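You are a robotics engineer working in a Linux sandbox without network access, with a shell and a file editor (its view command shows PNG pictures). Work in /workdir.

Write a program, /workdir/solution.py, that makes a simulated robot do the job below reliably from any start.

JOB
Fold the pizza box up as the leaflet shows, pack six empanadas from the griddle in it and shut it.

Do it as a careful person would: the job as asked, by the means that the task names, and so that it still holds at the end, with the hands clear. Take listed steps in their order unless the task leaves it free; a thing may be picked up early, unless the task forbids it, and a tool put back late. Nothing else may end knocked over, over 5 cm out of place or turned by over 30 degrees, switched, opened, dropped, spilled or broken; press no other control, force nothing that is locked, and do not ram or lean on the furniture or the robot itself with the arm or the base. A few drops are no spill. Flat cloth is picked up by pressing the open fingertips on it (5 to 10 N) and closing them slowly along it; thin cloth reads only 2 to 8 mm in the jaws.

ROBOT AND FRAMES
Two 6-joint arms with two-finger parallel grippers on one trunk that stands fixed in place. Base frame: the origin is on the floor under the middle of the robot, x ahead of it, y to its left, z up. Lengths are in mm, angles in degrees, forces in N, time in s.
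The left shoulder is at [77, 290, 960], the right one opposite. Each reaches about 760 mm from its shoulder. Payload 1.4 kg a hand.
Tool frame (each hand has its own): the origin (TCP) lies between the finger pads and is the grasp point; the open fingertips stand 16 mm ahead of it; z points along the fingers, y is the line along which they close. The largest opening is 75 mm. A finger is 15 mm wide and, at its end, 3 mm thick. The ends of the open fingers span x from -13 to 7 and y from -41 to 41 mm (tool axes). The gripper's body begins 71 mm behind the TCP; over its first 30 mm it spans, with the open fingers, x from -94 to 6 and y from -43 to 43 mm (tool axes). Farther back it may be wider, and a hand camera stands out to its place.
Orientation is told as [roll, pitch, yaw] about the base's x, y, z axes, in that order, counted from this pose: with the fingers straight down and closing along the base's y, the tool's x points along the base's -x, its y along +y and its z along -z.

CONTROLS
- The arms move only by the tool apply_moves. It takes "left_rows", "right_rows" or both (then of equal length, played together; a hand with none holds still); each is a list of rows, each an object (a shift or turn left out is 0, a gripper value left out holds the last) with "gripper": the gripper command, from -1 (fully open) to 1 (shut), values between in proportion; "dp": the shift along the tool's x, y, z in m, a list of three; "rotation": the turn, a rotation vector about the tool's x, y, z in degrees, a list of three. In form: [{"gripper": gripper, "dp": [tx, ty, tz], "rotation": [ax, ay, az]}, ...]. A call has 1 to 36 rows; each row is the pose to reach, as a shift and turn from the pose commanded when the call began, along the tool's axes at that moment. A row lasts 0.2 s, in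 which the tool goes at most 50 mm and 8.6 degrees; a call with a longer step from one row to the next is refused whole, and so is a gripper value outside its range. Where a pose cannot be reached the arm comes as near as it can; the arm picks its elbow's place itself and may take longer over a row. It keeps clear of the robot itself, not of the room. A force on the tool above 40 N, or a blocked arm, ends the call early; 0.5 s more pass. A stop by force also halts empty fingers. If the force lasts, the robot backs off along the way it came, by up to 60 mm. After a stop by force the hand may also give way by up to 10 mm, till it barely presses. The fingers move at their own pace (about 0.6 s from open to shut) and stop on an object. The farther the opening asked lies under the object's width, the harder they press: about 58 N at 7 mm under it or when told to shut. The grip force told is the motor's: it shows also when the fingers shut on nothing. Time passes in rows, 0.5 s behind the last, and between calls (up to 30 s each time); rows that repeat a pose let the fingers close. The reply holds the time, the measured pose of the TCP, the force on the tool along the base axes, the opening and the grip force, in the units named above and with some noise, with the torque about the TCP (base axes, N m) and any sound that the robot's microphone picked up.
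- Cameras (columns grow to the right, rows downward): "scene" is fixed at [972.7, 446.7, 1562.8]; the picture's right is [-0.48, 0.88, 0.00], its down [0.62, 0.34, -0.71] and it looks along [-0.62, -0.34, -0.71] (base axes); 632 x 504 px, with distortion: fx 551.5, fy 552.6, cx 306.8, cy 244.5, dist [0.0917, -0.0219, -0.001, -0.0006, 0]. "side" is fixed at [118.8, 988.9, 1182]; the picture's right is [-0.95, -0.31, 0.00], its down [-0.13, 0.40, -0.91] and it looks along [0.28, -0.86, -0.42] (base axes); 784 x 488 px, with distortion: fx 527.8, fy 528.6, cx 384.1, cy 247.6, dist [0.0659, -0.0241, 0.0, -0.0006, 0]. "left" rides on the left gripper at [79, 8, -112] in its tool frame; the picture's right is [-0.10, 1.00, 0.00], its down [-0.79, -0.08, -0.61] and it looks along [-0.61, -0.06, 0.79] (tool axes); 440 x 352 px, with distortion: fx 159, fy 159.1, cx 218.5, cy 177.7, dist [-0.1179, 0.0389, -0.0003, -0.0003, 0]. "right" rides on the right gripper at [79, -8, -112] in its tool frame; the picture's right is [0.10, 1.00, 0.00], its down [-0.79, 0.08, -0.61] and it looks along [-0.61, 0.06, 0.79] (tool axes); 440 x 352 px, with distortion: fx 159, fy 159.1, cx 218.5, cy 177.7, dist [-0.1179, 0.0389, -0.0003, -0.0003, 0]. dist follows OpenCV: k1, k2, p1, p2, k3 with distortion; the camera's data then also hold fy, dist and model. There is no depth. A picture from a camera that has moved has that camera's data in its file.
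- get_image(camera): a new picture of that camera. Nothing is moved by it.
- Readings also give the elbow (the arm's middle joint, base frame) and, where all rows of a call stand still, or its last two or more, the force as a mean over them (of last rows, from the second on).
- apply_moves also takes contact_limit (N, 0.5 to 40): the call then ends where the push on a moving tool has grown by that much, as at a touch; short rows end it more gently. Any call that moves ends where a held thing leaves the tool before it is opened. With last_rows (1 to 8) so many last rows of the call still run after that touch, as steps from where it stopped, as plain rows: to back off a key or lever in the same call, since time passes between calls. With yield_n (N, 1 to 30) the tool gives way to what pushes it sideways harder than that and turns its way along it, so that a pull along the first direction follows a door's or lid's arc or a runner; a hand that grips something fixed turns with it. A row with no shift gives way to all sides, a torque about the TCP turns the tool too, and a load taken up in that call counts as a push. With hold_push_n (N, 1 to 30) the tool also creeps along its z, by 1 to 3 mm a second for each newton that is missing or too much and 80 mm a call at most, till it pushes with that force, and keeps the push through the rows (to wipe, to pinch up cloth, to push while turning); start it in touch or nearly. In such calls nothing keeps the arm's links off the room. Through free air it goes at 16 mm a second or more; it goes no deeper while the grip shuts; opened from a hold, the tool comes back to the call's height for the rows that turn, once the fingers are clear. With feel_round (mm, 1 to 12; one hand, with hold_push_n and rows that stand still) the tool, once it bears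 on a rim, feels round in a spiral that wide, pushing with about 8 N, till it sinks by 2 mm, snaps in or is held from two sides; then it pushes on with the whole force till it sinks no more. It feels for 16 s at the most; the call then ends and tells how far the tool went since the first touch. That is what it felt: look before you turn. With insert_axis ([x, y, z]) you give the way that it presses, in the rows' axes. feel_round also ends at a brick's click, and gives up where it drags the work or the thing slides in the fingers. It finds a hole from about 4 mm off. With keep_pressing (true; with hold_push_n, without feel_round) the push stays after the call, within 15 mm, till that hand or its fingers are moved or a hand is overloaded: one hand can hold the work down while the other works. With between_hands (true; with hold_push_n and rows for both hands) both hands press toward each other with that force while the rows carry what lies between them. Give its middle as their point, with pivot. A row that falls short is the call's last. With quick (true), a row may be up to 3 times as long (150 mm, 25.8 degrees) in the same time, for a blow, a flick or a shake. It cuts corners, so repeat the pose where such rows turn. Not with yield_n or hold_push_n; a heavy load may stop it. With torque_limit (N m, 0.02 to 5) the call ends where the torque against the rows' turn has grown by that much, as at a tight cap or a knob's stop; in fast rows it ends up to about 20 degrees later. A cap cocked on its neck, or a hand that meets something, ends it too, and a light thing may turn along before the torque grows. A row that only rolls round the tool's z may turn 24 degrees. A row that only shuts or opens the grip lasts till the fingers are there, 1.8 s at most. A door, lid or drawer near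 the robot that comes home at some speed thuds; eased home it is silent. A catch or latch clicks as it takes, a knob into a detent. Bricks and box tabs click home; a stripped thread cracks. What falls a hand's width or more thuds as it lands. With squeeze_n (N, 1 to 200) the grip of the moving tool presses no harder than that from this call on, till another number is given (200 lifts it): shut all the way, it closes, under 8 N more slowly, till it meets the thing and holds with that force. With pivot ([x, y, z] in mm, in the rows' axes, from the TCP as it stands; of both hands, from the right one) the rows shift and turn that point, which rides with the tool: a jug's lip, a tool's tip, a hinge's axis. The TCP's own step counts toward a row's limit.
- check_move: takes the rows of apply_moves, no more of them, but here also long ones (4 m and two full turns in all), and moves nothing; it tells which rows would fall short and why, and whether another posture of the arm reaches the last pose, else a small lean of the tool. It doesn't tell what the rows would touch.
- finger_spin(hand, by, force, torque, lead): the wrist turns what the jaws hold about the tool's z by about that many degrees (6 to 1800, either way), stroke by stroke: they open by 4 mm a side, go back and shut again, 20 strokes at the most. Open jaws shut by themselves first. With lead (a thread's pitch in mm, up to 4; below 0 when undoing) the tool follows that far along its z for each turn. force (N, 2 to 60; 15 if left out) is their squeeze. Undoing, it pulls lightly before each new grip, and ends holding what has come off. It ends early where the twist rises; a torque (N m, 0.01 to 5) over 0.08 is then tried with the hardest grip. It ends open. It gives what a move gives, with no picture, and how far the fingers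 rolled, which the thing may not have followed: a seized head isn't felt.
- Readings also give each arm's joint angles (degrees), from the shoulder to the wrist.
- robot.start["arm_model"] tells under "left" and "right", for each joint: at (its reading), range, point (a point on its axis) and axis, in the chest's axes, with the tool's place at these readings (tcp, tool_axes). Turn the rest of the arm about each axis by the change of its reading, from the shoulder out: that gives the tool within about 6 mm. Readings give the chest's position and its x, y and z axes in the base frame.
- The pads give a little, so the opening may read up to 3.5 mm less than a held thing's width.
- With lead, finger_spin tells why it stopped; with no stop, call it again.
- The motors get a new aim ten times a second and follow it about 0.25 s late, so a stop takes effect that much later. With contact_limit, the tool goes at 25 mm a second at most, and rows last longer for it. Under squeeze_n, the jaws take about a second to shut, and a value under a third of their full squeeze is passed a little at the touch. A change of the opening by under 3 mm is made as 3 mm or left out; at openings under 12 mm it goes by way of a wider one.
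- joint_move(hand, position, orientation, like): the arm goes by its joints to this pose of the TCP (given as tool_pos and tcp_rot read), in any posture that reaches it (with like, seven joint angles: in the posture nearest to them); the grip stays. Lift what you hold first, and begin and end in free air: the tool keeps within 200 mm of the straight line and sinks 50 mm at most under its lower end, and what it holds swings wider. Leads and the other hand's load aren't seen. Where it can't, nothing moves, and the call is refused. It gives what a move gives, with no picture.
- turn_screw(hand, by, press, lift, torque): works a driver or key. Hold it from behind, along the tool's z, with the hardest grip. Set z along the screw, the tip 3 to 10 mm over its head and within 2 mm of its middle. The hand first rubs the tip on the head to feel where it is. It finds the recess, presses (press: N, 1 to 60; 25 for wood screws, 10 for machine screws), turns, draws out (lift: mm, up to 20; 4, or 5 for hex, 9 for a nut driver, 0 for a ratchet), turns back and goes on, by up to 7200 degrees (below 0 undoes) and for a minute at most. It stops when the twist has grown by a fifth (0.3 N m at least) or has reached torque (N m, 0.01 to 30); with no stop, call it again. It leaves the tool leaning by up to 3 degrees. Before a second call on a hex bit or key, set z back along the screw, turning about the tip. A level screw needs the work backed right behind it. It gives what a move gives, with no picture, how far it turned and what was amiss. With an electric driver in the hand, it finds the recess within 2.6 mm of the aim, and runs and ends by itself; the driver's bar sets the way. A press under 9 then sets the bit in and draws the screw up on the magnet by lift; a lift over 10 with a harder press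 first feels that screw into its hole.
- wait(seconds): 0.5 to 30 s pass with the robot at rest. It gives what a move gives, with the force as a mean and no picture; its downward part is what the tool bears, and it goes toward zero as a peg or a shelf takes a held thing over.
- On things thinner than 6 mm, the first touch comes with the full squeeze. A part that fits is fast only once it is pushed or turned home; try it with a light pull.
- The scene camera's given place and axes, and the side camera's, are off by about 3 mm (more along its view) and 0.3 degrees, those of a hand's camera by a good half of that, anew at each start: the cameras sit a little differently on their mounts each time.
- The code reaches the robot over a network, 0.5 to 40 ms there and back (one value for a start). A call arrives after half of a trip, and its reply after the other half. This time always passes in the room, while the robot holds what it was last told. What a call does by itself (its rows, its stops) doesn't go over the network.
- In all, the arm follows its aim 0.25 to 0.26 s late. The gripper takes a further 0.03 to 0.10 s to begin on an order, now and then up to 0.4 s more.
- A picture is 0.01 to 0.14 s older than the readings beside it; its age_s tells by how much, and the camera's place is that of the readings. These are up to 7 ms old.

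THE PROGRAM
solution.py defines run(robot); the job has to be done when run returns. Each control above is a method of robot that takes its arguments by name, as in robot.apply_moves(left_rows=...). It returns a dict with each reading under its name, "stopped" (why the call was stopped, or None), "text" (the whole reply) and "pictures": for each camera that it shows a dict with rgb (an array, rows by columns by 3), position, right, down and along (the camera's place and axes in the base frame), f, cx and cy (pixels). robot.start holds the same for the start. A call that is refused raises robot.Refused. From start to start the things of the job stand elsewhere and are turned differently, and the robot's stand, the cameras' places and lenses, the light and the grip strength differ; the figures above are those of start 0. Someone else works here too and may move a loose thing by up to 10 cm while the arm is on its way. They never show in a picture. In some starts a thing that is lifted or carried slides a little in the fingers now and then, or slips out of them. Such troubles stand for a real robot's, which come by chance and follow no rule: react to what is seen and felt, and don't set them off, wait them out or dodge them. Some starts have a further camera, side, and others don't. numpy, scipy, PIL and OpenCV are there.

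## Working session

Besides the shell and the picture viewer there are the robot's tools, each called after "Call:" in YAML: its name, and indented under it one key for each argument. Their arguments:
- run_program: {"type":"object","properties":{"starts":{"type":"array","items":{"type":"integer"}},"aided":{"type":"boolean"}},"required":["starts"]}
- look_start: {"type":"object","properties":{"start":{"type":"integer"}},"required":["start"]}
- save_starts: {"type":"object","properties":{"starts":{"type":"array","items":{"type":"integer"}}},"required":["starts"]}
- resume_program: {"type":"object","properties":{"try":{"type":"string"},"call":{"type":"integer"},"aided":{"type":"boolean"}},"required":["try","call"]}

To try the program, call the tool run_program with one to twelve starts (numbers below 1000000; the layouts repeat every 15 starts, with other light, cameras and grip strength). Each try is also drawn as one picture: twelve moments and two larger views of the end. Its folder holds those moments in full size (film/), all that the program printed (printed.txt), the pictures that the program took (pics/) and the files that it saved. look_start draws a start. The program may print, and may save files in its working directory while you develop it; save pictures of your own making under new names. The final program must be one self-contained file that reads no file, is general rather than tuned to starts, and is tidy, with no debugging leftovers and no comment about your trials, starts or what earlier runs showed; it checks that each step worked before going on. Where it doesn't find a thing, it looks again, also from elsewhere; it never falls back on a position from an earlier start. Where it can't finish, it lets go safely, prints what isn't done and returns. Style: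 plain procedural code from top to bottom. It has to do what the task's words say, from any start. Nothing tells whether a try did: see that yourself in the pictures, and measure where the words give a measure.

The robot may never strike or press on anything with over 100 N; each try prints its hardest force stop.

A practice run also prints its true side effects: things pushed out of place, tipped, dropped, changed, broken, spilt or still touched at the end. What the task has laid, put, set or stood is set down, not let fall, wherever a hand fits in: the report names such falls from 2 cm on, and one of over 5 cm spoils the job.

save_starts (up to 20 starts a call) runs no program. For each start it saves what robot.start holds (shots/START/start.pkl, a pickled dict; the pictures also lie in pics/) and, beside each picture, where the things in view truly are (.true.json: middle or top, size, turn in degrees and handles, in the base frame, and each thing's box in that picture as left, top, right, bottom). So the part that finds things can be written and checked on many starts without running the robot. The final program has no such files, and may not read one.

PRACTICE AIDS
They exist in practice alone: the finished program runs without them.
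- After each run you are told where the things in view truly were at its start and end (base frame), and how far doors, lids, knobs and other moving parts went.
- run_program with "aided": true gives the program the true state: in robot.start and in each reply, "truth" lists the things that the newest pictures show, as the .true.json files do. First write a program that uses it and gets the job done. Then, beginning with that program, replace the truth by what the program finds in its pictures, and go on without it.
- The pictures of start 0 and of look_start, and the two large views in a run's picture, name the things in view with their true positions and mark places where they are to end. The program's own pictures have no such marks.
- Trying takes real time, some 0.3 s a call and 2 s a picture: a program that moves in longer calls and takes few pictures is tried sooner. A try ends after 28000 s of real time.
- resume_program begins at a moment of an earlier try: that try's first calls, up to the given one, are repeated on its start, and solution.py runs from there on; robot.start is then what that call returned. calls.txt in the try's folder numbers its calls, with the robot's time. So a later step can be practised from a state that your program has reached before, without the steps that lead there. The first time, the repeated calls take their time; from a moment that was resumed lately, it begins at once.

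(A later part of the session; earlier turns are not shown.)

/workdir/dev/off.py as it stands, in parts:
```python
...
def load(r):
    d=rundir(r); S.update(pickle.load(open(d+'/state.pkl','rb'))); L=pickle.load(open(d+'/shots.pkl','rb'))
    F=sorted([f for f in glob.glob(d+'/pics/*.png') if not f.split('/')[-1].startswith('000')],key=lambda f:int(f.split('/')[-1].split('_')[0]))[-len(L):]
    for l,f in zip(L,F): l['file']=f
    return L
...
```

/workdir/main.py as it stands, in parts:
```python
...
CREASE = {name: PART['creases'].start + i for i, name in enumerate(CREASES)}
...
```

```bash
cd /workdir; cat src/f_front.py; sed -n 75,200p src/a_model.py
```

```text
# ---------------------------------------------------------------- the ears

FINGERS = np.array([[x, y * np.interp(s, [0, 16, 71], [3, 7, 22]) * (1 if x > 0 else .6), -s]
                    for s in np.linspace(0, 66, 23) for y in (-1, 1)
                    for x in (6, np.interp(s, [0, 16, 44, 66], [-6, -20, -50, -94]))])


def hold(hand, u, v, lean, heading, force, w=0):
    """Press the card onto the table at this spot. Returns the way that lets go again."""
    R = leaning(hand, (u, v, 3), lean, heading)
    P = vec(u, v, 3 + 6 * abs(R[2, 0]) + (w / 2 + 1) * abs(R[2, 1]))
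    travel(hand, at((u, v, 95), R, w), squeeze_n=200)
    move(hand, *landing(at(P - 2 * UP, R, w)), *[at(P - 2 * UP, R, w, push=share * force * DOWN) for share in (.25, .6, 1)])
    return [at(P, R, w), at((u, v, 95), R, w)]


def sweep_ear(hand, side, end, R, top):
    """Push an ear round with the shut fingers, from outside the box to far inside."""
    wall, fold = (angle(SIDE_NAME[side] + part) for part in (' side', EAR_NAME[end]))
    up, inward, along = vec(side * cos(wall), 0, sin(wall)), vec(-side * sin(wall), 0, cos(wall)), vec(0, end, 0)

    def behind(t, gap, force=0):
        ear, outer = cos(t) * along + sin(t) * inward, sin(t) * along - cos(t) * inward
        away, P = unit(outer * [1, 1, 0]), 22 * up + np.interp(t, [40, 110], [46, 38]) * ear
        for s in range(-25, 70):
            high, far, out = np.array([up, ear, outer]) @ (P + s * away + FINGERS @ R.T).T
            if not ((high > 0) & (high < 51) & (far > 0) & (far < 61) & (out < 1.5)).any():
                break
        return at(vec(side * HALF, end * 98.2, 1.5) + P + (s + gap) * away, R, 0, push=-force * outer)

    start, last = behind(fold, 12), behind(65, 8)
    travel(hand, at(start['tip'] + 70 * UP, R, 0), squeeze_n=200)
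    move(hand, start)
    move(hand, *[behind(t, np.interp(t, [50, 100], [-7, 0]), 2) for t in np.linspace(fold, top, 18)])
    dwell(3)
    move(hand, *[behind(t, 2) for t in (120, 100, 80)], last, at(last['tip'] + 70 * UP, R, 0))


def fold_ear(hand, side, end, R, top, enough, holding):
    """Fold one ear in while the other hand holds the box down."""
    name, holder, release = SIDE_NAME[side] + EAR_NAME[end], HANDS[hand == 'left'], None
    views = [view_of((side * 88, end * 112, 45), R, 0)]
    for attempt in range(8):
        look(hand, views, {name: (0, 120)}, 14)
        if angle(name) >= enough - 2 * attempt:
            if release:
                move(holder, *release, step=20)
            return
        try:
            release = release or hold(holder, *holding)
            sweep_ear(hand, side, end, R, min(175, top + 6 * attempt))
        except Trouble:
            back_off()
            release = None
    raise Trouble('the %s does not stay in' % name)


SIDE_NAME, EAR_NAME = {1: 'right', -1: 'left'}, {1: ' back ear', -1: ' front ear'}


def to_work_place():
    zone = [(135, v) for v in range(-160, 161, 40)] + [(u, -235) for u in (-30, 0, 30)]
    bring_to(best_place(vec(394, 207, 6), vec(10, 12, 3), zone), (7, 10, 2.5))
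    travel('left', at((0, 260, 150), ori(), 0))
    calibrate('right', views_from_front())


def fold_ears():
    travel('right', at((-20, -220, 110), ori(30, 0, -10), 0))
    fold_ear('left', 1, 1, leaning('left', (100, 135, 30), 14, 0), 168, 89, (0, -140, 28, 45, 20))
    fold_ear('left', -1, 1, ori(75), 158, 89, (0, -140, 28, 45, 20))
    travel('right', at((-60, -210, 100), leaning('right', (-60, -185, 3), 25, 90), 0))
    fold_ear('left', 1, -1, leaning('left', (100, -135, 30), 24, -70), 148, 84, (-66, -188, 25, 90, 14))
    travel('left', at((10, 80, 130), ori(), 75))
    fold_ear('right', -1, -1, leaning('right', (-100, -130, 30), 10, -30), 148, 84, (10, 55, 12, 0, 20, 75))


# ---------------------------------------------------------------- the front wall

FRONT = ['front wall', 'wall top', 'inner wall', 'left front ear', 'right front ear', 'left side', 'right side']
WORK_U = -30  # where along the front wall the right hand works


def front(inward, z, u=WORK_U):
    return vec(u, inward - HALF, z)


def facing(roll):
    return ori(0, roll, -33)


def toward(fold):
    """The direction in which a front panel at this fold is pushed on."""
    return vec(0, sin(fold), cos(fold))


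def on_inner_wall(wall, over, r):
    """A point on the inner wall's outer face, with the front wall at wall and the rest bent by over."""
    top, inner = wall + min(over, 90), wall + over
    return front(-51.2 * cos(wall) - 6.6 * cos(top) - r * cos(inner) - 3.5 * sin(inner),
                 1.5 + 51.2 * sin(wall) + 6.6 * sin(top) + r * sin(inner) - 3.5 * cos(inner))


def nudge_left_side():
    """Push the left side in, so that it stands as upright as its crease lets it."""
    f = SIDES[-1]
    R = rolled(f, 0)
    travel('left', at(spot(f, 30, 90), R, 0))
    move('left', at(spot(f, 30, 35), R, 0), at(on_flap(f, 102, 36) + 3 * f['out'], R, 0, push=-2 * f['out']),
         at(spot(f, 30, 35), R, 0), at(spot(f, 30, 100), R, 0), step=10)


def crease_front():
    """The right hand holds the front wall down while the left tips the box up by its right side.
    The left hand keeps that side afterwards, and with it the box."""
    travel('right', at((-20, -200, 110), ori(30, 0, -20), 0))
    travel('left', at((0, 100, 120), ori(-45), 0))
    look('left', [at((0, 150, 115), ori(-90), 0)], reach=14)
    release = hold('right', -10, -127, 36, 50, 16)
    nudge_left_side()
    travel('left', at((0, 90, 125), ori(-30), 30))
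    P, R, hinge = vec(HALF, 72, 20), ry(-1) @ ori(-90), vec(0, -HALF, 1.5)
    travel('left', at(P + 75 * UP, R, 50), squeeze_n=25)
    move('left', at(P, R, 50), *[at(P, R, 3, ask=0)] * 5)
    ways = [at(hinge + rx(t) @ (P - hinge), ry(-t / 6) @ rx(.8 * t) @ R, 3, ask=0, push=min(3, t / 4) * UP)
            for t in np.linspace(0, 30, 9)]
    move('left', *ways)
    dwell(4)
    ways = [dict(way, push=0 * UP) for way in ways]
    move('left', *ways[:2:-1])
    move('right', *release, step=20)
    move('left', *ways[2::-1], at(P, R, 3, ask=0, push=10 * DOWN), at(P, ry(-3) @ R, 3, ask=0, push=20 * DOWN), squeeze_n=200)
    return [at(P, R, 3, ask=0), *[at(P, R, 40)] * 3, at(P + 90 * UP, R, 40)]


def raise_front():
    """Get a finger under the front and stand it up."""
    fold, R, low = max(8, angle('front wall')), facing(45), 6

    def under(t):
        return front(-108 * cos(t) + 7.7, max(low, 108 * sin(t) - 12.7))

    travel('right', at(front(-128, 70), R, 0), squeeze_n=60)
    move('right', at(front(-128, low + 2), R, 0), at(under(fold), R, 0), step=12)
    move('right', *[at(under(t), R, 0, push=toward(t) * min(3, (t - fold) / 4)) for t in np.linspace(fold, 45, 6)], step=8)
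    S['lag'] = np.zeros(6)
    for wall, w in ((58, 0), (72, 0), (88, 15)):
        press_on('right', at(on_inner_wall(wall, 10, 38), R, w, 1, push=3 * toward(wall + 10)), step=8)


def astride(w, z, roll, down, inward=5):
    """The inner fingertip at height z, the other finger against the outside of the front wall."""
    return at(front(w * cos(roll) - 2.5, z), facing(roll), w, 1, push=down * DOWN, other=(0, inward, 0))


def pinch_front():
    """Take the level inner wall down and against the front wall. False if it catches on the way."""
    move('right', astride(50, 49, 15, 7, 2), astride(46, 43, 0, 8, 4), step=6, turn=4)
    if tip_of('right', 1)[2] > 48:
        return False
    for w, z, down in ((39, 36, 8), (33, 30, 9), (29, 24, 10)):
        move('right', astride(w, z, -3, down), step=6)
    for down in (13, 17, 21, 24):
        move('right', astride(29, 6, -3, down), step=6)
        if tip_of('right', 1)[2] < 10:
            break
    move('right', astride(29, 6, -3, 3), *[dict(astride(10, 6, 0, 0, 3), ask=0)] * 6, squeeze_n=200, step=8)
    return opening('right') < 12


def roll_front():
    """Bend the upper part of the front over the ears and down inside. The right hand keeps it pinched."""
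    bends = (30, 45, 30), (50, 42, 44), (70, 36, 52), (90, 30, 52)
    for attempt in range(3):
        for over, roll, w in bends[2 * (attempt > 0):]:
            press_on('right', at(on_inner_wall(90, over, 41), facing(roll), w, 1, push=5 * toward(90 + over)), step=8)
        if pinch_front():
            p, R = read_pose('right')
            take_aim('right', p + 3 * DOWN, R)
            believe([CREASE[name] for name in FRONT], (90, 65, 115, 90, 90, 89, 89), (1, 7, 7, 1, 1, 1, 1))
            return
        S['lag'] = np.zeros(6)
        move('right', astride(70, tip_of('right', 1)[2] + 8, 0, 0, 3), astride(74, 84, 40, 0, 3), step=10)
    raise Trouble('the inner wall did not go down')


def bear_down(P, R, forces):
    """Press the left fingertips down ever harder, as far as the arm's own limit lets them."""
    grip = S['aim']['right']
    try:
        move('left', *[at(P, R, 0, push=force * DOWN) for force in forces])
    except Trouble:
        take_aim('right', *grip)
        take_aim('left', *aim_at('left', at(P, R, 0, push=12 * DOWN), 0)[:2])


def seat_tabs(clicks):
    """The right hand's jaws guide the inner wall, by one gap after another, while the left presses on its top."""
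    A = rx(-8) @ ry(5) @ ori(70)
    travel('left', at((70, 0, 130), A, 0), squeeze_n=200)
    for inward in (7, 10, 4, 7):
        look('left', [at(front(inward, 100, 84), A, 0)], reach=14)
        move('left', *landing(at(front(inward, 57, 84), A, 0, push=3 * DOWN)))
        P = vec(*tip_of('left')[:2], 55)
        for gap in (10.3, 9.5, 11.1, 8.8, 12, 20):
            set_jaws('right', 20)
            set_jaws('right', gap)
            bear_down(P, A, (6, 10, 14, 18, 22, 24, 24, 24))
            if S['clicks'] >= clicks + 2:
                set_jaws('right', 26)
                bear_down(P, A, np.linspace(24, 33, 20))
                move('left', at(P, A, 0), at(P + 30 * UP, A, 0), at((70, 20, 130), A, 0), step=25)
                move('right', at(tip_of('right') + 90 * UP, facing(0), 30), step=15)
                return
            move('left', at(P, A, 0, push=DOWN))
        set_jaws('right', 0)
        move('left', at(P + 40 * UP, A, 0), step=15)
    raise Trouble('the tabs did not click home')


def fold_front():
    release, clicks = crease_front(), S['clicks']
    look('right', [at(front(-70, 105), facing(20), 0)], {'front wall': (8, 20)}, 10)
    raise_front()
    roll_front()
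    move('left', *release)
    seat_tabs(clicks)
    S['locked'] = FRONT
    believe([CREASE[name] for name in FRONT], 90, 1)
    park('right')
    look('left', OVER_TRAY)
SHOULDER = {'left': vec(60, 300, 960), 'right': vec(60, -300, 960)}
UPPER_ARM, FOREARM, WRIST_TO_TCP = 264, 252.2, vec(44, 0, 166.3)
LOW, HIGH = vec(-148, -88, 25, -88, 2, -118), vec(173, 118, 175, 88, 178, 118)
SPRING = np.radians(vec(80, 80, 80, 10, 10, 10))  # N m a degree
MOST_LAG = 11  # a joint that lags much more counts as blocked
TIP = 16       # from the TCP to the fingertips


def links(hand, q):
    """The TCP, the tool's axes, and a point and the axis of each joint."""
    m = SIGN[hand]
    A = rz(m * q[0])
    shoulder = SHOULDER[hand] + 20 * A[:, 0]
    elbow = shoulder + UPPER_ARM * (A @ ry(q[1]))[:, 2]
    wrist = elbow + FOREARM * (A @ ry(q[1] + q[2] - 13.75))[:, 2]
    B = A @ ry(q[1] + q[2] + q[3])
    knuckle = wrist + 74 * B[:, 2]
    R = B @ rx(m * (q[4] - 90)) @ rz(m * q[5])
    points = np.array([SHOULDER[hand], shoulder, elbow, wrist, knuckle, knuckle])
    axes = np.array([m * UP, A[:, 1], A[:, 1], A[:, 1], m * B[:, 0], m * R[:, 2]])
    return knuckle + R @ WRIST_TO_TCP, R, points, axes


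def forward(hand, q):
    return links(hand, q)[:2]


def inverse(hand, p, R):
    m = SIGN[hand]
    d = p - R @ WRIST_TO_TCP - SHOULDER[hand]
    azimuth = atan(d[1], d[0])
    L = rz(-azimuth) @ R
    side = -np.degrees(np.arcsin(np.clip(L[1, 2], -1, 1)))
    dip = atan(L[0, 2], L[2, 2]) % 360
    rest = (ry(dip) @ rx(side)).T @ L
    r, z = np.hypot(d[0], d[1]) - 20 - 74 * sin(dip), d[2] - 74 * cos(dip)
    bend = (r * r + z * z - UPPER_ARM ** 2 - FOREARM ** 2) / (2 * UPPER_ARM * FOREARM)
    bend = np.degrees(np.arccos(np.clip(bend, -1, 1)))
    lift = atan(r, z) - atan(FOREARM * sin(bend), UPPER_ARM + FOREARM * cos(bend))
    return vec(m * azimuth, lift, bend + 13.75, dip - lift - bend - 13.75, 90 + m * side,
               m * atan(rest[1, 0], rest[0, 0]))


def room(q):
    """Degrees left to the nearest joint limit."""
    return min((q - LOW).min(), (HIGH - q).min())


def lag_for(hand, q, force, torque):
    """How far the soft joints must be driven past q to bear on something like this."""
    p, _, points, axes = links(hand, q)
    return (np.cross(axes, (p - points) / 1000) @ force + axes @ torque) / SPRING


# ---------------------------------------------------------------- the box

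def rectangle(u0, u1, v0, v1):
    return [(u0, v0), (u1, v0), (u1, v1), (u0, v1)]


def mirrored(outline, su, sv=1):
    return [(su * u, sv * v) for u, v in outline]


HALF, WALL, LID_LENGTH, CARD = 101.5, 52.5, 192, 3
EAR = [(104.5, 98.2), (151.5, 98.2), (151.5, 138), (141.5, 158.5), (104.5, 158.5)]
WING = [(97.1, 157), (113.6, 166.6), (125, 178), (133, 190), (141, 207), (141, 324), (97.1, 342)]
SIDE = rectangle(HALF, 153.3, -98.2, 98.2)
PANELS = {  # parent, a point and the axis of the crease, outline in the flat blank
    'base': (None, (0, 0), (1, 0), rectangle(-HALF, HALF, -HALF, HALF)),
    'left side': ('base', (-HALF, 0), (0, 1), mirrored(SIDE, -1)),
    'right side': ('base', (HALF, 0), (0, -1), SIDE),
    'left front ear': ('left side', (-128, -98.2), (-1, 0), mirrored(EAR, -1, -1)),
    'right front ear': ('right side', (128, -98.2), (-1, 0), mirrored(EAR, 1, -1)),
    'left back ear': ('left side', (-128, 98.2), (1, 0), mirrored(EAR, -1)),
    'right back ear': ('right side', (128, 98.2), (1, 0), EAR),
    'front wall': ('base', (0, -HALF), (-1, 0), rectangle(-102.7, 102.7, -152.7, -HALF)),
    'wall top': ('front wall', (0, -152.7), (-1, 0), rectangle(-99.5, 99.5, -159.3, -152.7)),
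    'inner wall': ('wall top', (0, -159.3), (-1, 0),
                   [(-96.5, -209.5), (96.5, -209.5), (99, -159.3), (-99, -159.3)]),
    'back wall': ('base', (0, HALF), (1, 0), rectangle(-HALF, HALF, HALF, 154)),
    'lid': ('back wall', (0, 154), (1, 0), rectangle(-97.1, 97.1, 154, 346)),
    'left lid wing': ('lid', (-97.1, 250), (0, 1), mirrored(WING, -1)),
    'right lid wing': ('lid', (97.1, 250), (0, -1), WING),
    'lid flap': ('lid', (0, 346), (1, 0), [(-93, 346), (93, 346), (81, 390.3), (-81, 390.3)]),
}
NAMES = list(PANELS)
CREASES = NAMES[1:]


def carried_by(name):
    """This panel and all that hang on it."""
    return [name] + [n for child in CREASES if PANELS[child][0] == name for n in carried_by(child)]


def crease_along(name, a, b):
    """The crease of this panel, or of a child of it, on which the line a-b lies."""
    for crease in CREASES:
        parent, point, axis, _ = PANELS[crease]
        normal = vec(-axis[1], axis[0])
        if name in (crease, parent) and max(abs((a - point) @ normal), abs((b - point) @ normal)) < .5:
            return crease
    return None


def slab_and_rim(name):
    """A panel's bounding planes, which of them are white, and points on the rims of its faces."""
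    corners = np.array(PANELS[name][3], float)
    planes, white, rim = [[0, 0, 1, CARD / 2], [0, 0, -1, CARD / 2]], [True, True], []
    for a, b in zip(corners, np.roll(corners, -1, 0)):
        length, t = np.linalg.norm(b - a), unit(b - a)
        n = vec(t[1], -t[0]) * np.sign(vec(t[1], -t[0]) @ (a - corners.mean(0)))
        crease = crease_along(name, a, b)
        planes.append([*n, 0, n @ a])
        white.append(crease is not None)
        for s in np.linspace(4, length - 4, int(length / 6.5)) if length > 12 else ():
            p = a + s * t
            if not (p[1] < -209 and 36 < abs(p[0]) < 76):  # the tabs stand out here
                rim += [[*p, z, *t, 0, NAMES.index(name), NAMES.index(crease or 'base')]
                        for z in (CARD / 2, -CARD / 2)]
    return np.array(planes), np.array(white), np.array(rim)


SLABS = {name: slab_and_rim(name) for name in NAMES}
RIM = np.vstack([SLABS[name][2] for name in NAMES])
```

```bash
cd /workdir; ./lg 111_start5 'MARK to_work_place' '' 150 | tail -48
```

```text
== fold_ear right -1 -1 148 84 
>> look t363/569 box 390,206,6 err [ 1.  1. -0.]  
== hold left 10 55 12 0 20 75 
200 hold:1086 l[11,20,6][12,95,4] F[-2,0,-21] w74/0 box=(389,205,741,6,0)
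== sweep_ear right -1 -1 148 
202 sweep_ear:1106 r[-151,-142,25] F[-4,-3,-1] w0/38 
203 sweep_ear:1107 r[-88,-68,29] F[5,8,0] w0/37 LFE=156 LS=73
204 sweep_ear:1108 LFE=157
205 sweep_ear:1109 r[-79,-134,99] F[7,6,3] w0/38 LFE=89
>> look t381/604 box 387,208,6 err [-2.  3.  0.] RBE 88(95) 
208 fold_ear:1120 l[9,18,94][9,93,91] F[-3,1,1] w75/0 
MARK fold_ears 208
== crease_front 
>> look t391/617 box 390,208,6 err [ 1.  3. -0.]  
== hold right -10 -127 36 50 16 
214 hold:1086 r[-10,-131,4] F[0,1,-17] w0/37 box=(389,205,742,6,0)
== nudge_left_side 
216 nudge_left_side:1182 l[-133,60,97] F[-1,0,3] w0/39 box=(389,205,741,6,0) LS=82
219 crease_front:1197 l[99,71,23] F[2,0,-1] w2/28 box=(389,205,742,5,0) RS=91
220 crease_front:1200 l[104,55,95] F[79,-55,16] w0/42 box=(390,206,742,6,0) RS=80 row8 LEFT
223 crease_front:1200 l[105,43,117] F[5,-4,0] w0/41 
224 crease_front:1201 
225 crease_front:1203 l[101,64,52] F[-6,4,0] w0/41 
226 crease_front:1204 r[-11,-129,89] F[5,4,3] w0/37 
227 crease_front:1205 l[88,66,3] F[-16,4,-13] w0/42 box=(390,206,741,6,0) RS=78
>> look t434/699 box 392,206,6 err [ 2. -0. -0.]  
== raise_front 
235 raise_front:1217 r[-31,-203,7] F[2,3,-3] w0/37 
236 raise_front:1218 r[-25,-157,83] F[0,2,2] w0/37 
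237 raise_front:1221 r[-29,-133,101] F[0,0,2] w0/38 
238 raise_front:1221 r[-31,-120,103] F[0,1,0] w0/38 
239 raise_front:1221 r[-33,-111,84][-33,-101,95] F[1,2,-1] w15/0 
== roll_front 
240 roll_front:1249 r[-40,-106,62][-40,-84,83] F[3,3,-1] w30/0 
241 roll_front:1249 r[-39,-113,37][-37,-79,65] F[1,2,-1] w44/0 
242 roll_front:1249 r[-38,-121,22][-36,-77,50] F[4,5,-2] w52/0 
243 roll_front:1249 r[-35,-119,14][-33,-73,37] F[1,3,-1] w52/0 
== pinch_front 
244 pinch_front:1231 r[-52,-96,14][-53,-50,15] F[7,11,0] w46/0 LFE=92 LS=81
245 pinch_front:1235 r[-50,-87,12][-51,-48,13] F[5,9,-1] w39/0 LFE=104
246 pinch_front:1235 r[-50,-85,7][-52,-52,8] F[1,2,-2] w33/0 LFE=108
247 pinch_front:1235 r[-50,-84,7][-51,-55,7] F[1,1,-5] w29/0 LFE=110
248 pinch_front:1237 r[-51,-84,5][-52,-55,6] F[-2,-5,-14] w29/0 LFE=111 LS=80
249 pinch_front:1240 r[-36,-65,11] F[-42,-75,0] w0/47 box=(382,220,742,0,0) LFE=99 RFE=86 RBE=94 row10 40N
!! pinch_front row10 40N
!! roll_front row10 40N
!!!! row10 40N
>> END t461/752 box 392,206,6 err [ 10. -14.   6.] LFE 88(99) 
```

```bash
cd /workdir; ./lg 111_start6 'MARK fold_ears' '' 150 | cut -c1-140; for s in 0 1 2 3 7 10 11 12 14; do echo == $s; ./lg 111_start$s 'MARK fold_ears' 'seat_tabs' 150 | grep 'nudge_left_side:\|roll_front:\|pinch_front:1231' | cut -d' ' -f3-; done
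```

```text
MARK fold_ears 217
== crease_front 
>> look t415/638 box 395,209,5 err [-2.  5.  0.] RFE 91(87) 
== hold right -10 -127 36 50 16 
223 hold:1086 r[-11,-130,4] F[3,3,-17] w0/44 
== nudge_left_side 
225 nudge_left_side:1182 l[-133,62,99] F[0,-3,1] w0/44 box=(397,204,742,5,0) LS=81
228 crease_front:1197 l[100,71,22] F[9,-2,-1] w2/25 box=(398,204,742,5,0) RS=92
229 crease_front:1200 l[95,48,98] F[15,-11,7] w3/27 box=(395,195,787,6,26) LFE=88 FW=26 WT=1 BW=-3 RFE=88
230 crease_front:1201 
231 crease_front:1203 l[96,67,54] F[3,0,0] w2/26 box=(394,204,761,6,11) FW=11 RFE=87
232 crease_front:1204 r[-9,-129,90] F[-3,-2,1] w0/45 box=(395,203,760,6,11)
233 crease_front:1205 l[97,67,20] F[-6,1,-21] w2/58 box=(397,199,741,5,0) BW=0 RFE=88
>> look t456/730 box 395,202,5 err [-2.  3. -0.]  
== raise_front 
241 raise_front:1217 r[-30,-202,9] F[2,2,-2] w0/44 FW=10
242 raise_front:1218 r[-25,-168,70] F[0,3,4] w0/44 FW=40 WT=8 IW=7
243 raise_front:1221 r[-27,-148,86] F[0,4,5] w0/44 box=(397,200,741,5,0) FW=56 RFE=89
244 raise_front:1221 r[-29,-127,96] F[-1,4,2] w0/44 FW=70
245 raise_front:1221 r[-32,-109,92][-32,-99,103] F[2,6,-3] w15/0 LFE=89 FW=88 WT=7 IW=6 RFE=90
== roll_front 
246 roll_front:1249 r[-33,-101,77][-33,-80,99] F[4,8,-6] w30/0 LFE=92 FW=90 WT=18 IW=13
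247 roll_front:1249 r[-34,-99,61][-34,-67,91] F[7,11,-10] w44/0 box=(397,200,741,4,0) LFE=94 FW=91 WT=35 IW=12
248 roll_front:1249 r[-32,-102,55][-32,-60,85] F[11,14,-19] w52/0 LFE=96 FW=90 WT=43 IW=13
249 roll_front:1249 r[-32,-102,53][-32,-57,79] F[18,19,-29] w52/0 LFE=97 FW=91 WT=50
== pinch_front 
250 pinch_front:1231 r[-32,-98,56][-33,-52,57] F[5,10,-12] w46/1 LS=86 LFE=98 FW=90 WT=67 IW=27
251 roll_front:1256 r[-31,-92,64][-33,-38,114] F[6,9,-14] w74/0 LS=82 FW=91 WT=53 IW=10
252 roll_front:1249 r[-30,-91,63][-32,-51,95] F[7,10,-14] w52/0 box=(397,201,741,4,0) WT=55 IW=11
253 roll_front:1249 r[-29,-91,59][-30,-47,87] F[11,12,-24] w52/0 LS=85 LFE=99 FW=90 WT=67 IW=16
== pinch_front 
254 pinch_front:1231 r[-30,-87,60][-31,-41,63] F[7,12,-11] w46/1 LFE=98
255 roll_front:1256 r[-22,-78,68][-27,-25,120] F[-1,-2,-6] w74/0 LS=84 LFE=97 WT=58 IW=15
256 roll_front:1249 r[-23,-79,66][-25,-40,99] F[-1,0,-7] w52/0 LFE=88 FW=84 WT=64 IW=21
257 roll_front:1249 r[-23,-81,56][-25,-38,85] F[3,2,-12] w51/0 LS=87 LFE=89 FW=82 WT=79 IW=23
== pinch_front 
258 pinch_front:1231 r[-24,-73,55][-26,-28,60] F[8,14,-7] w46/0 LS=88 WT=82 IW=26 RFE=89
259 roll_front:1256 r[-22,-77,66][-27,-25,119] F[-4,-4,-4] w74/0 LS=84 LFE=98 FW=88 WT=67 IW=15
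!! roll_front the inner wall did not go down
!!!! the inner wall did not go down
>> END t499/852 box 395,202,5 err [-2.  1.  1.] LFE 88(98) FW 11(88) WT 0(67) IW 0(15) 
== 0
l[-132,60,99] F[-1,0,1] w0/44 box=(386,213,741,2,0) LS=80
r[-34,-105,72][-34,-84,92] F[3,10,-4] w30/0 FW=90 WT=17 IW=13 LFE=92
r[-35,-102,53][-35,-69,82] F[3,7,-5] w44/0 box=(384,210,741,1,0) WT=41 LFE=96
r[-35,-104,38][-34,-62,69] F[4,9,-7] w52/2 WT=43 IW=34
r[-32,-103,30][-32,-58,55] F[4,8,-8] w52/1 WT=44 IW=54 LS=82
r[-33,-101,32][-33,-55,33] F[3,13,-4] w46/7 box=(384,210,742,1,0) FW=89 WT=42 IW=85 LS=84 LFE=91 row9 LEFT
r[-35,-99,31][-35,-54,32] F[3,13,-4] w46/6 
== 1
l[-133,61,99] F[2,-2,1] w0/41 box=(395,209,741,5,0) LS=81
r[-33,-103,72][-33,-82,93] F[1,5,-3] w30/0 LFE=92 FW=90 WT=19 IW=13
r[-33,-102,56][-33,-69,85] F[4,6,-6] w44/0 box=(394,204,741,5,0) LFE=95 WT=37
r[-31,-103,46][-31,-61,77] F[7,9,-10] w52/2 LFE=97 WT=48 IW=16
r[-29,-104,27][-28,-58,52] F[3,4,-8] w52/1 LFE=98 LS=86 WT=66 IW=33
r[-32,-99,33][-32,-55,34] F[0,5,-4] w44/3 LFE=94 LS=87 WT=67 IW=59
== 2
l[-133,61,97] F[1,-1,4] w0/41 LS=80
r[-34,-103,72][-33,-82,93] F[2,6,-3] w30/0 FW=90 WT=17 IW=13
r[-34,-102,55][-34,-69,84] F[4,7,-5] w44/1 box=(395,206,741,5,0) WT=38
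r[-33,-103,41][-33,-60,71] F[6,8,-7] w52/0 FW=91 WT=46 IW=27
r[-33,-103,28][-33,-58,54] F[5,7,-7] w52/1 LS=85 LFE=98 FW=90 WT=61 IW=36
r[-34,-99,33][-34,-53,34] F[0,5,-5] w46/2 LS=87 LFE=95 WT=66 IW=58
== 3
l[-133,59,99] F[-1,1,1] w0/43 box=(396,206,741,5,0) LS=80
r[-33,-110,68][-33,-88,88] F[3,9,-3] w30/0 LFE=92 WT=14 FW=90 IW=12
r[-34,-106,50][-34,-73,79] F[4,8,-5] w44/0 box=(395,202,741,4,0) LFE=96 WT=40 IW=13
r[-34,-106,36][-33,-63,66] F[3,6,-6] w52/0 LFE=98 WT=60 FW=91 IW=19
r[-30,-102,30][-30,-56,56] F[2,4,-7] w52/1 WT=67 FW=90 IW=27 LS=86
r[-30,-98,38][-31,-52,39] F[2,9,-5] w46/1 LFE=96 IW=51 LS=88
== 7
l[-134,62,98] F[3,-2,2] w0/43 box=(386,209,742,7,0) LS=80
r[-34,-106,71][-34,-85,92] F[3,8,-4] w30/0 LFE=92 WT=18 FW=90 IW=13
r[-35,-103,53][-34,-70,82] F[4,8,-5] w44/1 box=(383,203,741,7,0) LFE=96 WT=42
r[-34,-105,38][-34,-62,68] F[5,8,-6] w52/1 WT=44 FW=91 IW=38
r[-31,-103,31][-31,-58,57] F[6,8,-9] w52/1 FW=90 IW=55 LS=82
r[-34,-99,31][-34,-55,32] F[4,10,-4] w45/4 LFE=93 IW=84 LS=84
== 10
l[-133,61,97] F[0,0,3] w0/43 box=(390,209,741,6,0) LS=80
r[-32,-103,72][-32,-82,93] F[3,6,-3] w30/0 LFE=92 FW=90 WT=20 IW=13
r[-33,-102,56][-33,-70,86] F[5,8,-7] w44/0 box=(389,204,741,5,0) LFE=95 WT=37
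r[-30,-103,45][-30,-60,75] F[4,6,-10] w52/2 LFE=97 WT=48 IW=21
r[-28,-104,29][-28,-59,54] F[4,6,-9] w52/1 LFE=98 LS=86 WT=66 IW=32
r[-29,-99,33][-30,-54,34] F[2,10,-4] w45/3 LFE=94 LS=87 WT=67 IW=60
== 11
l[-134,62,97] F[6,-4,3] w0/35 LS=80
r[-32,-102,73][-32,-80,94] F[0,5,-4] w30/0 LFE=92 FW=90 IW=13 WT=21
r[-32,-103,57][-32,-70,86] F[4,8,-7] w44/2 box=(394,203,741,5,0) LFE=95 WT=37
r[-30,-104,46][-31,-61,77] F[6,10,-11] w53/3 LFE=97 IW=20 WT=47
r[-29,-106,23][-28,-60,48] F[0,2,-7] w52/0 LS=86 IW=43 WT=65
r[-32,-100,32][-32,-55,33] F[1,9,-4] w45/2 LS=87 LFE=94 IW=61 WT=66
== 12
l[-132,61,98] F[-2,0,3] w0/46 box=(402,204,741,4,0) LS=81
r[-33,-103,73][-32,-82,93] F[2,6,-3] w30/0 box=(400,200,741,5,0) LFE=92 FW=90 WT=17 IW=13
r[-33,-101,56][-33,-68,85] F[4,6,-6] w44/1 box=(399,200,741,4,0) LFE=95 WT=37
r[-31,-103,45][-31,-60,75] F[6,8,-9] w52/2 LFE=97 WT=48 IW=18 LS=81
r[-29,-103,29][-29,-58,54] F[6,8,-7] w52/1 LFE=98 WT=66 IW=29 LS=86
r[-31,-99,34][-31,-52,36] F[5,14,-4] w47/2 LFE=94 IW=55 LS=87
== 14
l[-132,61,99] F[-4,0,1] w0/35 box=(398,205,741,5,0) LS=80
r[-33,-103,72][-33,-82,93] F[1,6,-3] w30/0 LFE=92 FW=90 WT=19 IW=13
r[-33,-102,54][-33,-69,84] F[2,6,-5] w44/2 box=(398,203,741,5,0) LFE=96 WT=39
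r[-33,-104,40][-32,-61,71] F[4,7,-7] w52/1 LFE=97 WT=48 IW=26
r[-32,-106,28][-31,-60,52] F[4,4,-8] w52/1 LS=86 WT=66 IW=35
r[-33,-99,34][-33,-53,35] F[6,14,-4] w46/2 LFE=94 LS=87 IW=58
```

```bash
cd /workdir; awk '/MARK fold_sides/{f=1} f' runs/111_start8/log.txt | grep -v '^\.  fit' | tail -32 | cut -c1-260; cat dry; cat dev/dry_more.py | head -60; ls dev
```

```text
.163 sweep_ear/travel:1105 l[135,144,96] F[10,0,1] w0/26 
164 fold_ear/sweep_ear:1106 l[136,144,28] F[8,0,-2] w0/27 
165 fold_ear/sweep_ear:1107 l[96,66,30] F[2,-2,-1] w0/26 RS=70 RBE=166
166 fold_ear/sweep_ear:1108 
167 fold_ear/sweep_ear:1109 l[77,141,97] F[2,0,2] w0/26 RBE=95
.168 look/travel:754 l[82,113,118] F[1,0,2] w0/25 
>> look t295/458 box 378,206,10 err [ 0.  1. -0.]  
170 fold_ears/fold_ear:1120 r[-1,-141,90] F[2,1,2] w0/45 
== fold_ear left -1 1 158 89 
.171 look/travel:754 l[-82,127,121] F[-5,0,-1] w0/26 
>> look t301/468 box 378,205,10 err [0. 0. 0.] RS 75(70) 
== hold right 0 -140 28 45 20 
.173 hold/travel:1085 r[-1,-141,91] F[3,2,2] w0/45 
174 fold_ear/hold:1086 r[-5,-142,2] F[5,4,-20] w0/45 
== sweep_ear left -1 1 158 
.175 sweep_ear/travel:1105 l[-133,144,94] F[-4,0,-2] w0/26 
176 fold_ear/sweep_ear:1106 l[-132,145,25] F[-1,-3,-3] w0/26 
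177 fold_ear/sweep_ear:1107 l[-94,68,25] F[-4,-4,0] w0/25 LS=75 LBE=166
178 fold_ear/sweep_ear:1108 LBE=167
179 fold_ear/sweep_ear:1109 l[-81,136,99] F[5,3,2] w0/26 LBE=96
.180 look/travel:754 l[-88,128,119] F[3,-2,1] w0/26 
>> look t320/502 box 376,204,10 err [-2. -1. -0.] RS 74(70) 
182 fold_ears/fold_ear:1120 r[-1,-141,90] F[1,1,2] w0/45 
.183 fold_ears/travel:1145 r[-60,-211,98] F[-1,-1,1] w0/45 
== fold_ear left 1 -1 148 84 
.184 look/travel:754 l[67,-105,119] F[2,-3,0] w0/26 
.186 look/travel:762 l[10,-94,168] F[-3,1,0] w0/27 
190 look/travel:762 l[8,-90,183] F[24,-36,31] w0/26  left hand out of reach, : row 2 (row 2: the arm would meet the other arm; short by 22.0 mm and 3.0 degrees)
!! look a move fell short
!! fold_ear a move fell short
!!!! a move fell short
>> END t339/533 box 376,204,10 err [-2. -1. -0.] RS 74(70) 
#!/usr/bin/env python3
"dry RUN MARK step... : run steps against a perfect mock; report reach, arm gap, shelf, and travel through card"
import sys,os,pickle,glob,traceback,collections; sys.path[:0]=['/workdir','/workdir/dev']; os.chdir('/workdir/dev/out')
import numpy as np, main, clear
from main import *
from builtins import print
np.set_printoptions(precision=0,suppress=True,linewidth=200)
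d=pickle.load(open(glob.glob('/workdir/runs/%s*/mark_%s.pkl'%(sys.argv[1],sys.argv[2]))[0],'rb')); S.update(d['S'])
P=dict(S['aim']); Wd={'left':75.,'right':75.}; bad=collections.OrderedDict(); T=[0,0,0]
def where(): return '/'.join('%s:%d'%(f.name,f.lineno) for f in traceback.extract_stack() if f.filename.endswith('main.py') and f.name not in('play','move','call','press_on','aim_at'))[-70:]
def note(kind,v,extra=''):
    k=(where(),kind)
    if k not in bad or v<bad[k][0]: bad[k]=(v,extra)
def rep():
    r=dict(stopped=None,text='I heard: click, click' if 'seat_tabs' in where() else '',clock=0)
    for h,(p,R) in P.items(): r.update({h+'_tool_pos':p,h+'_tcp_rot':Rotation.from_matrix(R@FINGERS_DOWN).as_euler('xyz',degrees=True),h+'_gripper_width':Wd[h],h+'_grasp_force':3,h+'_joint angles':0})
    return r
def handpts(h):
    p,R=true_pose(h,*P[h]); w=Wd[h]/2
    F=np.vstack([main.FINGERS+[0,s*w,16] for s in(-1,1)]+[[[x,y,z] for x in(-94,-45,6) for y in(-43,0,43) for z in(-71,-101)],[[95,y,-112] for y in(-20,20)]])
    return p+F@R.T
class Mock:
    def apply_moves(s,**k):
        P0=dict(P); n=max(len(k.get(h+'_rows',[])) for h in P0); T[0]+=1; T[1]+=n*.2+.5
        for i in range(n):
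            for h in P0:
                if h+'_rows' in k:
                    r=k[h+'_rows'][i]; p,R=P0[h]; old=P[h]; P[h]=(p+R@r['dp']*1000,R@turned(r['rotation']))
                    assert np.linalg.norm(old[0]-P[h][0])<50 and np.linalg.norm(turn_of(old[1].T@P[h][1]))<8.6,where()
                    if 'gripper' in r: Wd[h]=(Wd[h] if 'crack' in where() else 8 if 'pinch' in where() or 'seat' in where() else 2.5 if Wd[h]>1 and 'travel' not in where() else 0) if r['gripper']==1 else 37.5*(1-r['gripper'])
                    q=inverse(h,*P[h])
                    if room(q)<1: note('room '+h,room(q),q)
                    if 'travel' in where():
                        X=handpts(h)
                        if X[:,2].min()<S['x'][2]+35: note('low '+h,X[:,2].min()-S['x'][2])
                        for name,(A,t) in panel_frames(S['x']).items():
                            pl=SLABS[name][0]; dd=(((X-t)@A)@pl[:,:3].T-pl[:,3]).max(1).min()
                            if dd<10: note('card %s %s'%(h,name),dd)
            b=[clear.balls(h,*P[h]) for h in P0]; g=clear.gap(*b); sh=min(map(clear.shelf,b))
            if g<28: note('gap',g,[to_box(P[h][0]) for h in P0])
            if sh<15: note('shelf',sh,[P[h][0] for h in P0])
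        return rep()
    Refused=KeyError
    def joint_move(s,**k): return rep()
    def wait(s,seconds): T[1]+=seconds; return rep()
S['robot']=Mock(); S['reply']=rep()
_lag=main.lag_for
def lag_for(hand,q,F,M):
    l=_lag(hand,q,F,M)
    if room(q+l)<0 and abs(l).max()>0: note('loaded room '+hand,room(q+l),q+l)
    return 0*l
main.lag_for=lag_for
def look(hand,views,loose={},reach=0):
    for v in views:
        if reaches(hand,v): travel(hand,v); T[2]+=1
        else: note('view unreachable',0,joints_for(hand,v)[0])
main.look=look; main.calibrate=lambda h,v: look(h,list(v))
def seta(n,a): S['x'][CREASE[n]]=a
def after(name,g):
    if not hasattr(main,name): return
    f=getattr(main,name)
    def w(*a,**k): r=f(*a,**k); g(*a,**k); return r
    setattr(main,name,w)
after('crack',lambda f,e: seta(f['name'],17)); after('squeeze',lambda f,top: seta(f['name'],92 if 'wing' in f['name'] else 82))
after('raise_flap',lambda f,goal,roll,s: seta(f['name'],(56 if 'flap' in f['name'] else 72) if s else 35))
after('sweep_ear',lambda h,s,e,*a: seta(SIDE_NAME[s]+EAR_NAME[e],93)); after('crease_front',lambda: seta('front wall',8))
after('raise_front',lambda: seta('front wall',90))
exec(open('/workdir/dev/dry_more.py').read())
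for a in sys.argv[3:]:
    try: exec(a,vars(main)) if not a.isidentifier() else getattr(main,a)()
    except Trouble as e: print('TROUBLE',e,traceback.format_exc()[-500:]); break
    print(a,'calls %d, %.0f s, pictures %d'%tuple(T),'box',S['x'][[0,1,3]])
for (w,k),(v,e) in bad.items(): print(w,k,'%.0f'%v,e)
EM=[vec(.7,x,y,5) for x in(242,345,447) for y in(-224,-301)]; INB=[]
def fake_e(views,least=0):
    views=list(views)
    for v,c,r in views: travel('right',v)
    if len(views)==1 and views[0][2]<50: return [vec(.7,*views[0][1],5)]
    return list(INB) if len(views)==1 else list(EM)
main.empanadas_from=fake_e
def done(e,slot,w):
    EM[:]=[x for x in EM if x is not e]; INB.append(vec(.7,*(S['x'][:3]+box_frame()[1]@vec(*slot,0))[:2],S['x'][3])); print(e,slot,w,grip_for(e)[1:])
after('pack_one',done)
main.snap=lambda n: None
def flat():
    travel('left', at((20, 300, 250), ori(0, 0, -5), 75)); return True
main.lid_lies_flat=flat
after('tuck',lambda: seta('lid',92))
def shut():
    for v in main.FRONT_VIEWS: travel('right',v)
    return True
main.lid_is_shut=shut
__pycache__
base.py
cal6.py
calfit.py
clear.npy
clear.py
cr.py
crx.py
dry_more.py
empx.py
ex.py
f2.py
f3.py
f4.py
fold.py
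fric.py
front.py
geo.py
k2.py
kfit.py
lag.py
ld.py
marks
model.py
mont.py
off.py
out
pnp.py
t.py
t1.py
t10.py
t11.py
t12.py
t2.py
t3.py
t4.py
t5.py
t6.py
t9.py
tipv.py
top.py
w.py
x6.pkl
```

```bash
cd /workdir; awk '/^.184 /{f=1} f' runs/111_start8/log.txt | cut -c1-120 | head -14; grep -o '^\.\?[0-9]* [a-z_/]*:.*RS=[0-9]*' runs/111_start8/log.txt | cut -c1-150; ./sm 111_start8 'look' | tail -14 | cut -c1-120; for s in 0 1 2 3 5 6 7 8 10 11 12 14; do python3 - 111_start$s <<'E'
import sys,pickle,os
sys.path[:0]=['/workdir']
import main
d='/workdir/runs/'+sys.argv[1]; o=sys.argv[1]
for m in ('to_work_place','fold_ears'):
    if os.path.exists(d+'/mark_%s.pkl'%m):
        k=pickle.load(open(d+'/mark_%s.pkl'%m,'rb')); t=k['D']['truth']; x=k['S']['x']
        o+=' | '+' '.join('%s %.0f(%s)'%(s,x[main.CREASE[n]],t.get(s)) for s,n in (('RS','right side'),('LS','left side')))+' '+str(t['box'])
print(o)
E
done
```

```text
.184 look/travel:754 l[67,-105,119] F[2,-3,0] w0/26 
.  fit left 185 52/57 [378.  205.7 740.1   9.4]
.  fit left 185 60/71 [377.8 205.4 740.2   9.5]
.186 look/travel:762 l[10,-94,168] F[-3,1,0] w0/27 
.  fit left 187 67/76 [377.7 206.2 740.2   9.7]
.  fit scene 188 186/319 [377.6 206.2 740.3   9.8]
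.  fit side 189 217/326 [378.  205.  739.5   9.9]
.  fit left 187 75/91 [378.  205.7 740.2   9.5]
.  fit scene 188 188/356 [377.5 205.8 740.2   9.8]
.  fit side 189 220/341 [377.9 204.8 739.4   9.8]
.  fit left 185 52/57 [378.  205.7 740.1   9.4]
.  fit left 187 71/76 [377.9 205.8 740.1   9.5]
.  fit scene 188 179/319 [377.5 205.8 740.3   9.7]
.  fit side 189 221/327 [377.6 205.1 739.5   9.8]
35 fold_flap/crack:956 l[92,37,0][127,36,20] F[-2,-1,-18] w40/0 box=(333,127,741,19,0) RS=14
44 fold_flap/crack:956 l[94,36,0][134,36,24] F[-3,-1,-18] w46/13 box=(329,125,741,18,0) RS=48
45 fold_flap/crack:958 l[86,37,68][161,37,68] F[4,-4,0] w75/0 box=(328,125,741,18,0) RS=22
52 fold_flap/raise_flap:979 l[97,38,31] F[-3,2,-4] w2/46 box=(325,125,741,18,0) RS=88
53 fold_flap/raise_flap:985 l[88,36,31] F[7,-1,-1] w2/46 box=(346,191,742,7,0) RS=87
54 fold_flap/raise_flap:993 l[89,39,72][149,39,71] F[0,1,1] w60/0 box=(336,192,742,6,0) RS=46
61 fold_flap/raise_flap:979 l[96,41,21] F[-4,1,0] w2/59 box=(330,193,742,6,0) RS=88
63 fold_flap/raise_flap:988 l[77,41,13] F[0,1,-5] w2/59 box=(351,199,741,6,0) RS=136
65 fold_flap/raise_flap:992 l[92,39,22] F[5,-1,-1] w2/59 box=(350,197,742,6,0) RS=89
66 fold_flap/raise_flap:993 l[89,39,71][149,39,71] F[2,0,2] w60/0 RS=80
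72 bring_to/shove:858 l[98,60,29] F[4,-1,-1] w2/31 box=(346,197,742,6,0) RS=90
73 bring_to/shove:861 l[137,24,98][177,24,98] F[-6,2,0] w40/0 box=(403,171,742,6,0) RS=80
102 fold_flap/raise_flap:979 l[-97,58,37] F[0,1,-2] w2/59 box=(419,170,741,6,0) LS=88 RS=79
131 bring_to/shove:858 l[100,58,28] F[-7,4,-1] w2/31 box=(410,169,742,6,0) RS=90
132 bring_to/shove:861 l[43,107,100][84,109,99] F[-1,1,1] w40/0 box=(378,205,742,10,0) LS=80 RS=80
165 fold_ear/sweep_ear:1107 l[96,66,30] F[2,-2,-1] w0/26 RS=70
.135 look/travel:754 l[-20,147,115][21,147,115] F[-4,4,0] w40/0 
>> look t243/385 box 378,205,10 err [-0. -0. -0.]  
.159 look/travel:754 l[80,112,123] F[10,-1,1] w0/26 
>> look t276/425 box 377,205,10 err [-1. -0. -0.]  
.168 look/travel:754 l[82,113,118] F[1,0,2] w0/25 
>> look t295/458 box 378,206,10 err [ 0.  1. -0.]  
.171 look/travel:754 l[-82,127,121] F[-5,0,-1] w0/26 
>> look t301/468 box 378,205,10 err [0. 0. 0.] RS 75(70) 
.180 look/travel:754 l[-88,128,119] F[3,-2,1] w0/26 
>> look t320/502 box 376,204,10 err [-2. -1. -0.] RS 74(70) 
.184 look/travel:754 l[67,-105,119] F[2,-3,0] w0/26 
.186 look/travel:762 l[10,-94,168] F[-3,1,0] w0/27 
190 look/travel:762 l[8,-90,183] F[24,-36,31] w0/26  left hand out of reach, : row 2 (row 2: the arm would meet the othe
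!! look a move fell short
111_start0 | RS 79(80) LS 78(79) (386, 213, 742, 2, 0) | RS 76(75) LS 72(72) (386, 213, 741, 2, 0)
111_start1 | RS 79(80) LS 79(80) (394, 208, 742, 5, 0) | RS 74(74) LS 74(73) (395, 208, 741, 5, 0)
111_start2 | RS 79(80) LS 79(79) (397, 209, 742, 5, 0) | RS 70(74) LS 74(72) (397, 209, 741, 5, 0)
111_start3 | RS 79(80) LS 79(80) (397, 206, 742, 5, 0) | RS 72(74) LS 75(72) (396, 206, 741, 5, 0)
111_start5 | RS 79(80) LS 80(80) (389, 204, 742, 6, 0) | RS 76(74) LS 75(73) (389, 205, 741, 6, 0)
111_start6 | RS 79(80) LS 80(81) (397, 203, 742, 5, 0) | RS 73(74) LS 75(74) (397, 204, 741, 5, 0)
111_start7 | RS 79(80) LS 78(79) (392, 205, 742, 5, 0) | RS 72(74) LS 74(72) (385, 208, 741, 7, 0)
111_start8 | RS 79(80) LS 80(80) (378, 205, 742, 10, 0)
111_start10 | RS 79(80) LS 79(79) (389, 209, 742, 6, 0) | RS 73(73) LS 74(73) (389, 209, 741, 6, 0)
111_start11 | RS 80(80) LS 79(80) (395, 206, 742, 5, 0) | RS 73(74) LS 75(72) (395, 206, 741, 5, 0)
111_start12 | RS 78(80) LS 79(80) (401, 203, 742, 5, 0) | RS 68(74) LS 75(72) (401, 204, 741, 5, 0)
111_start14 | RS 79(80) LS 79(79) (398, 205, 742, 5, 0) | RS 72(74) LS 74(72) (398, 205, 741, 5, 0)
```

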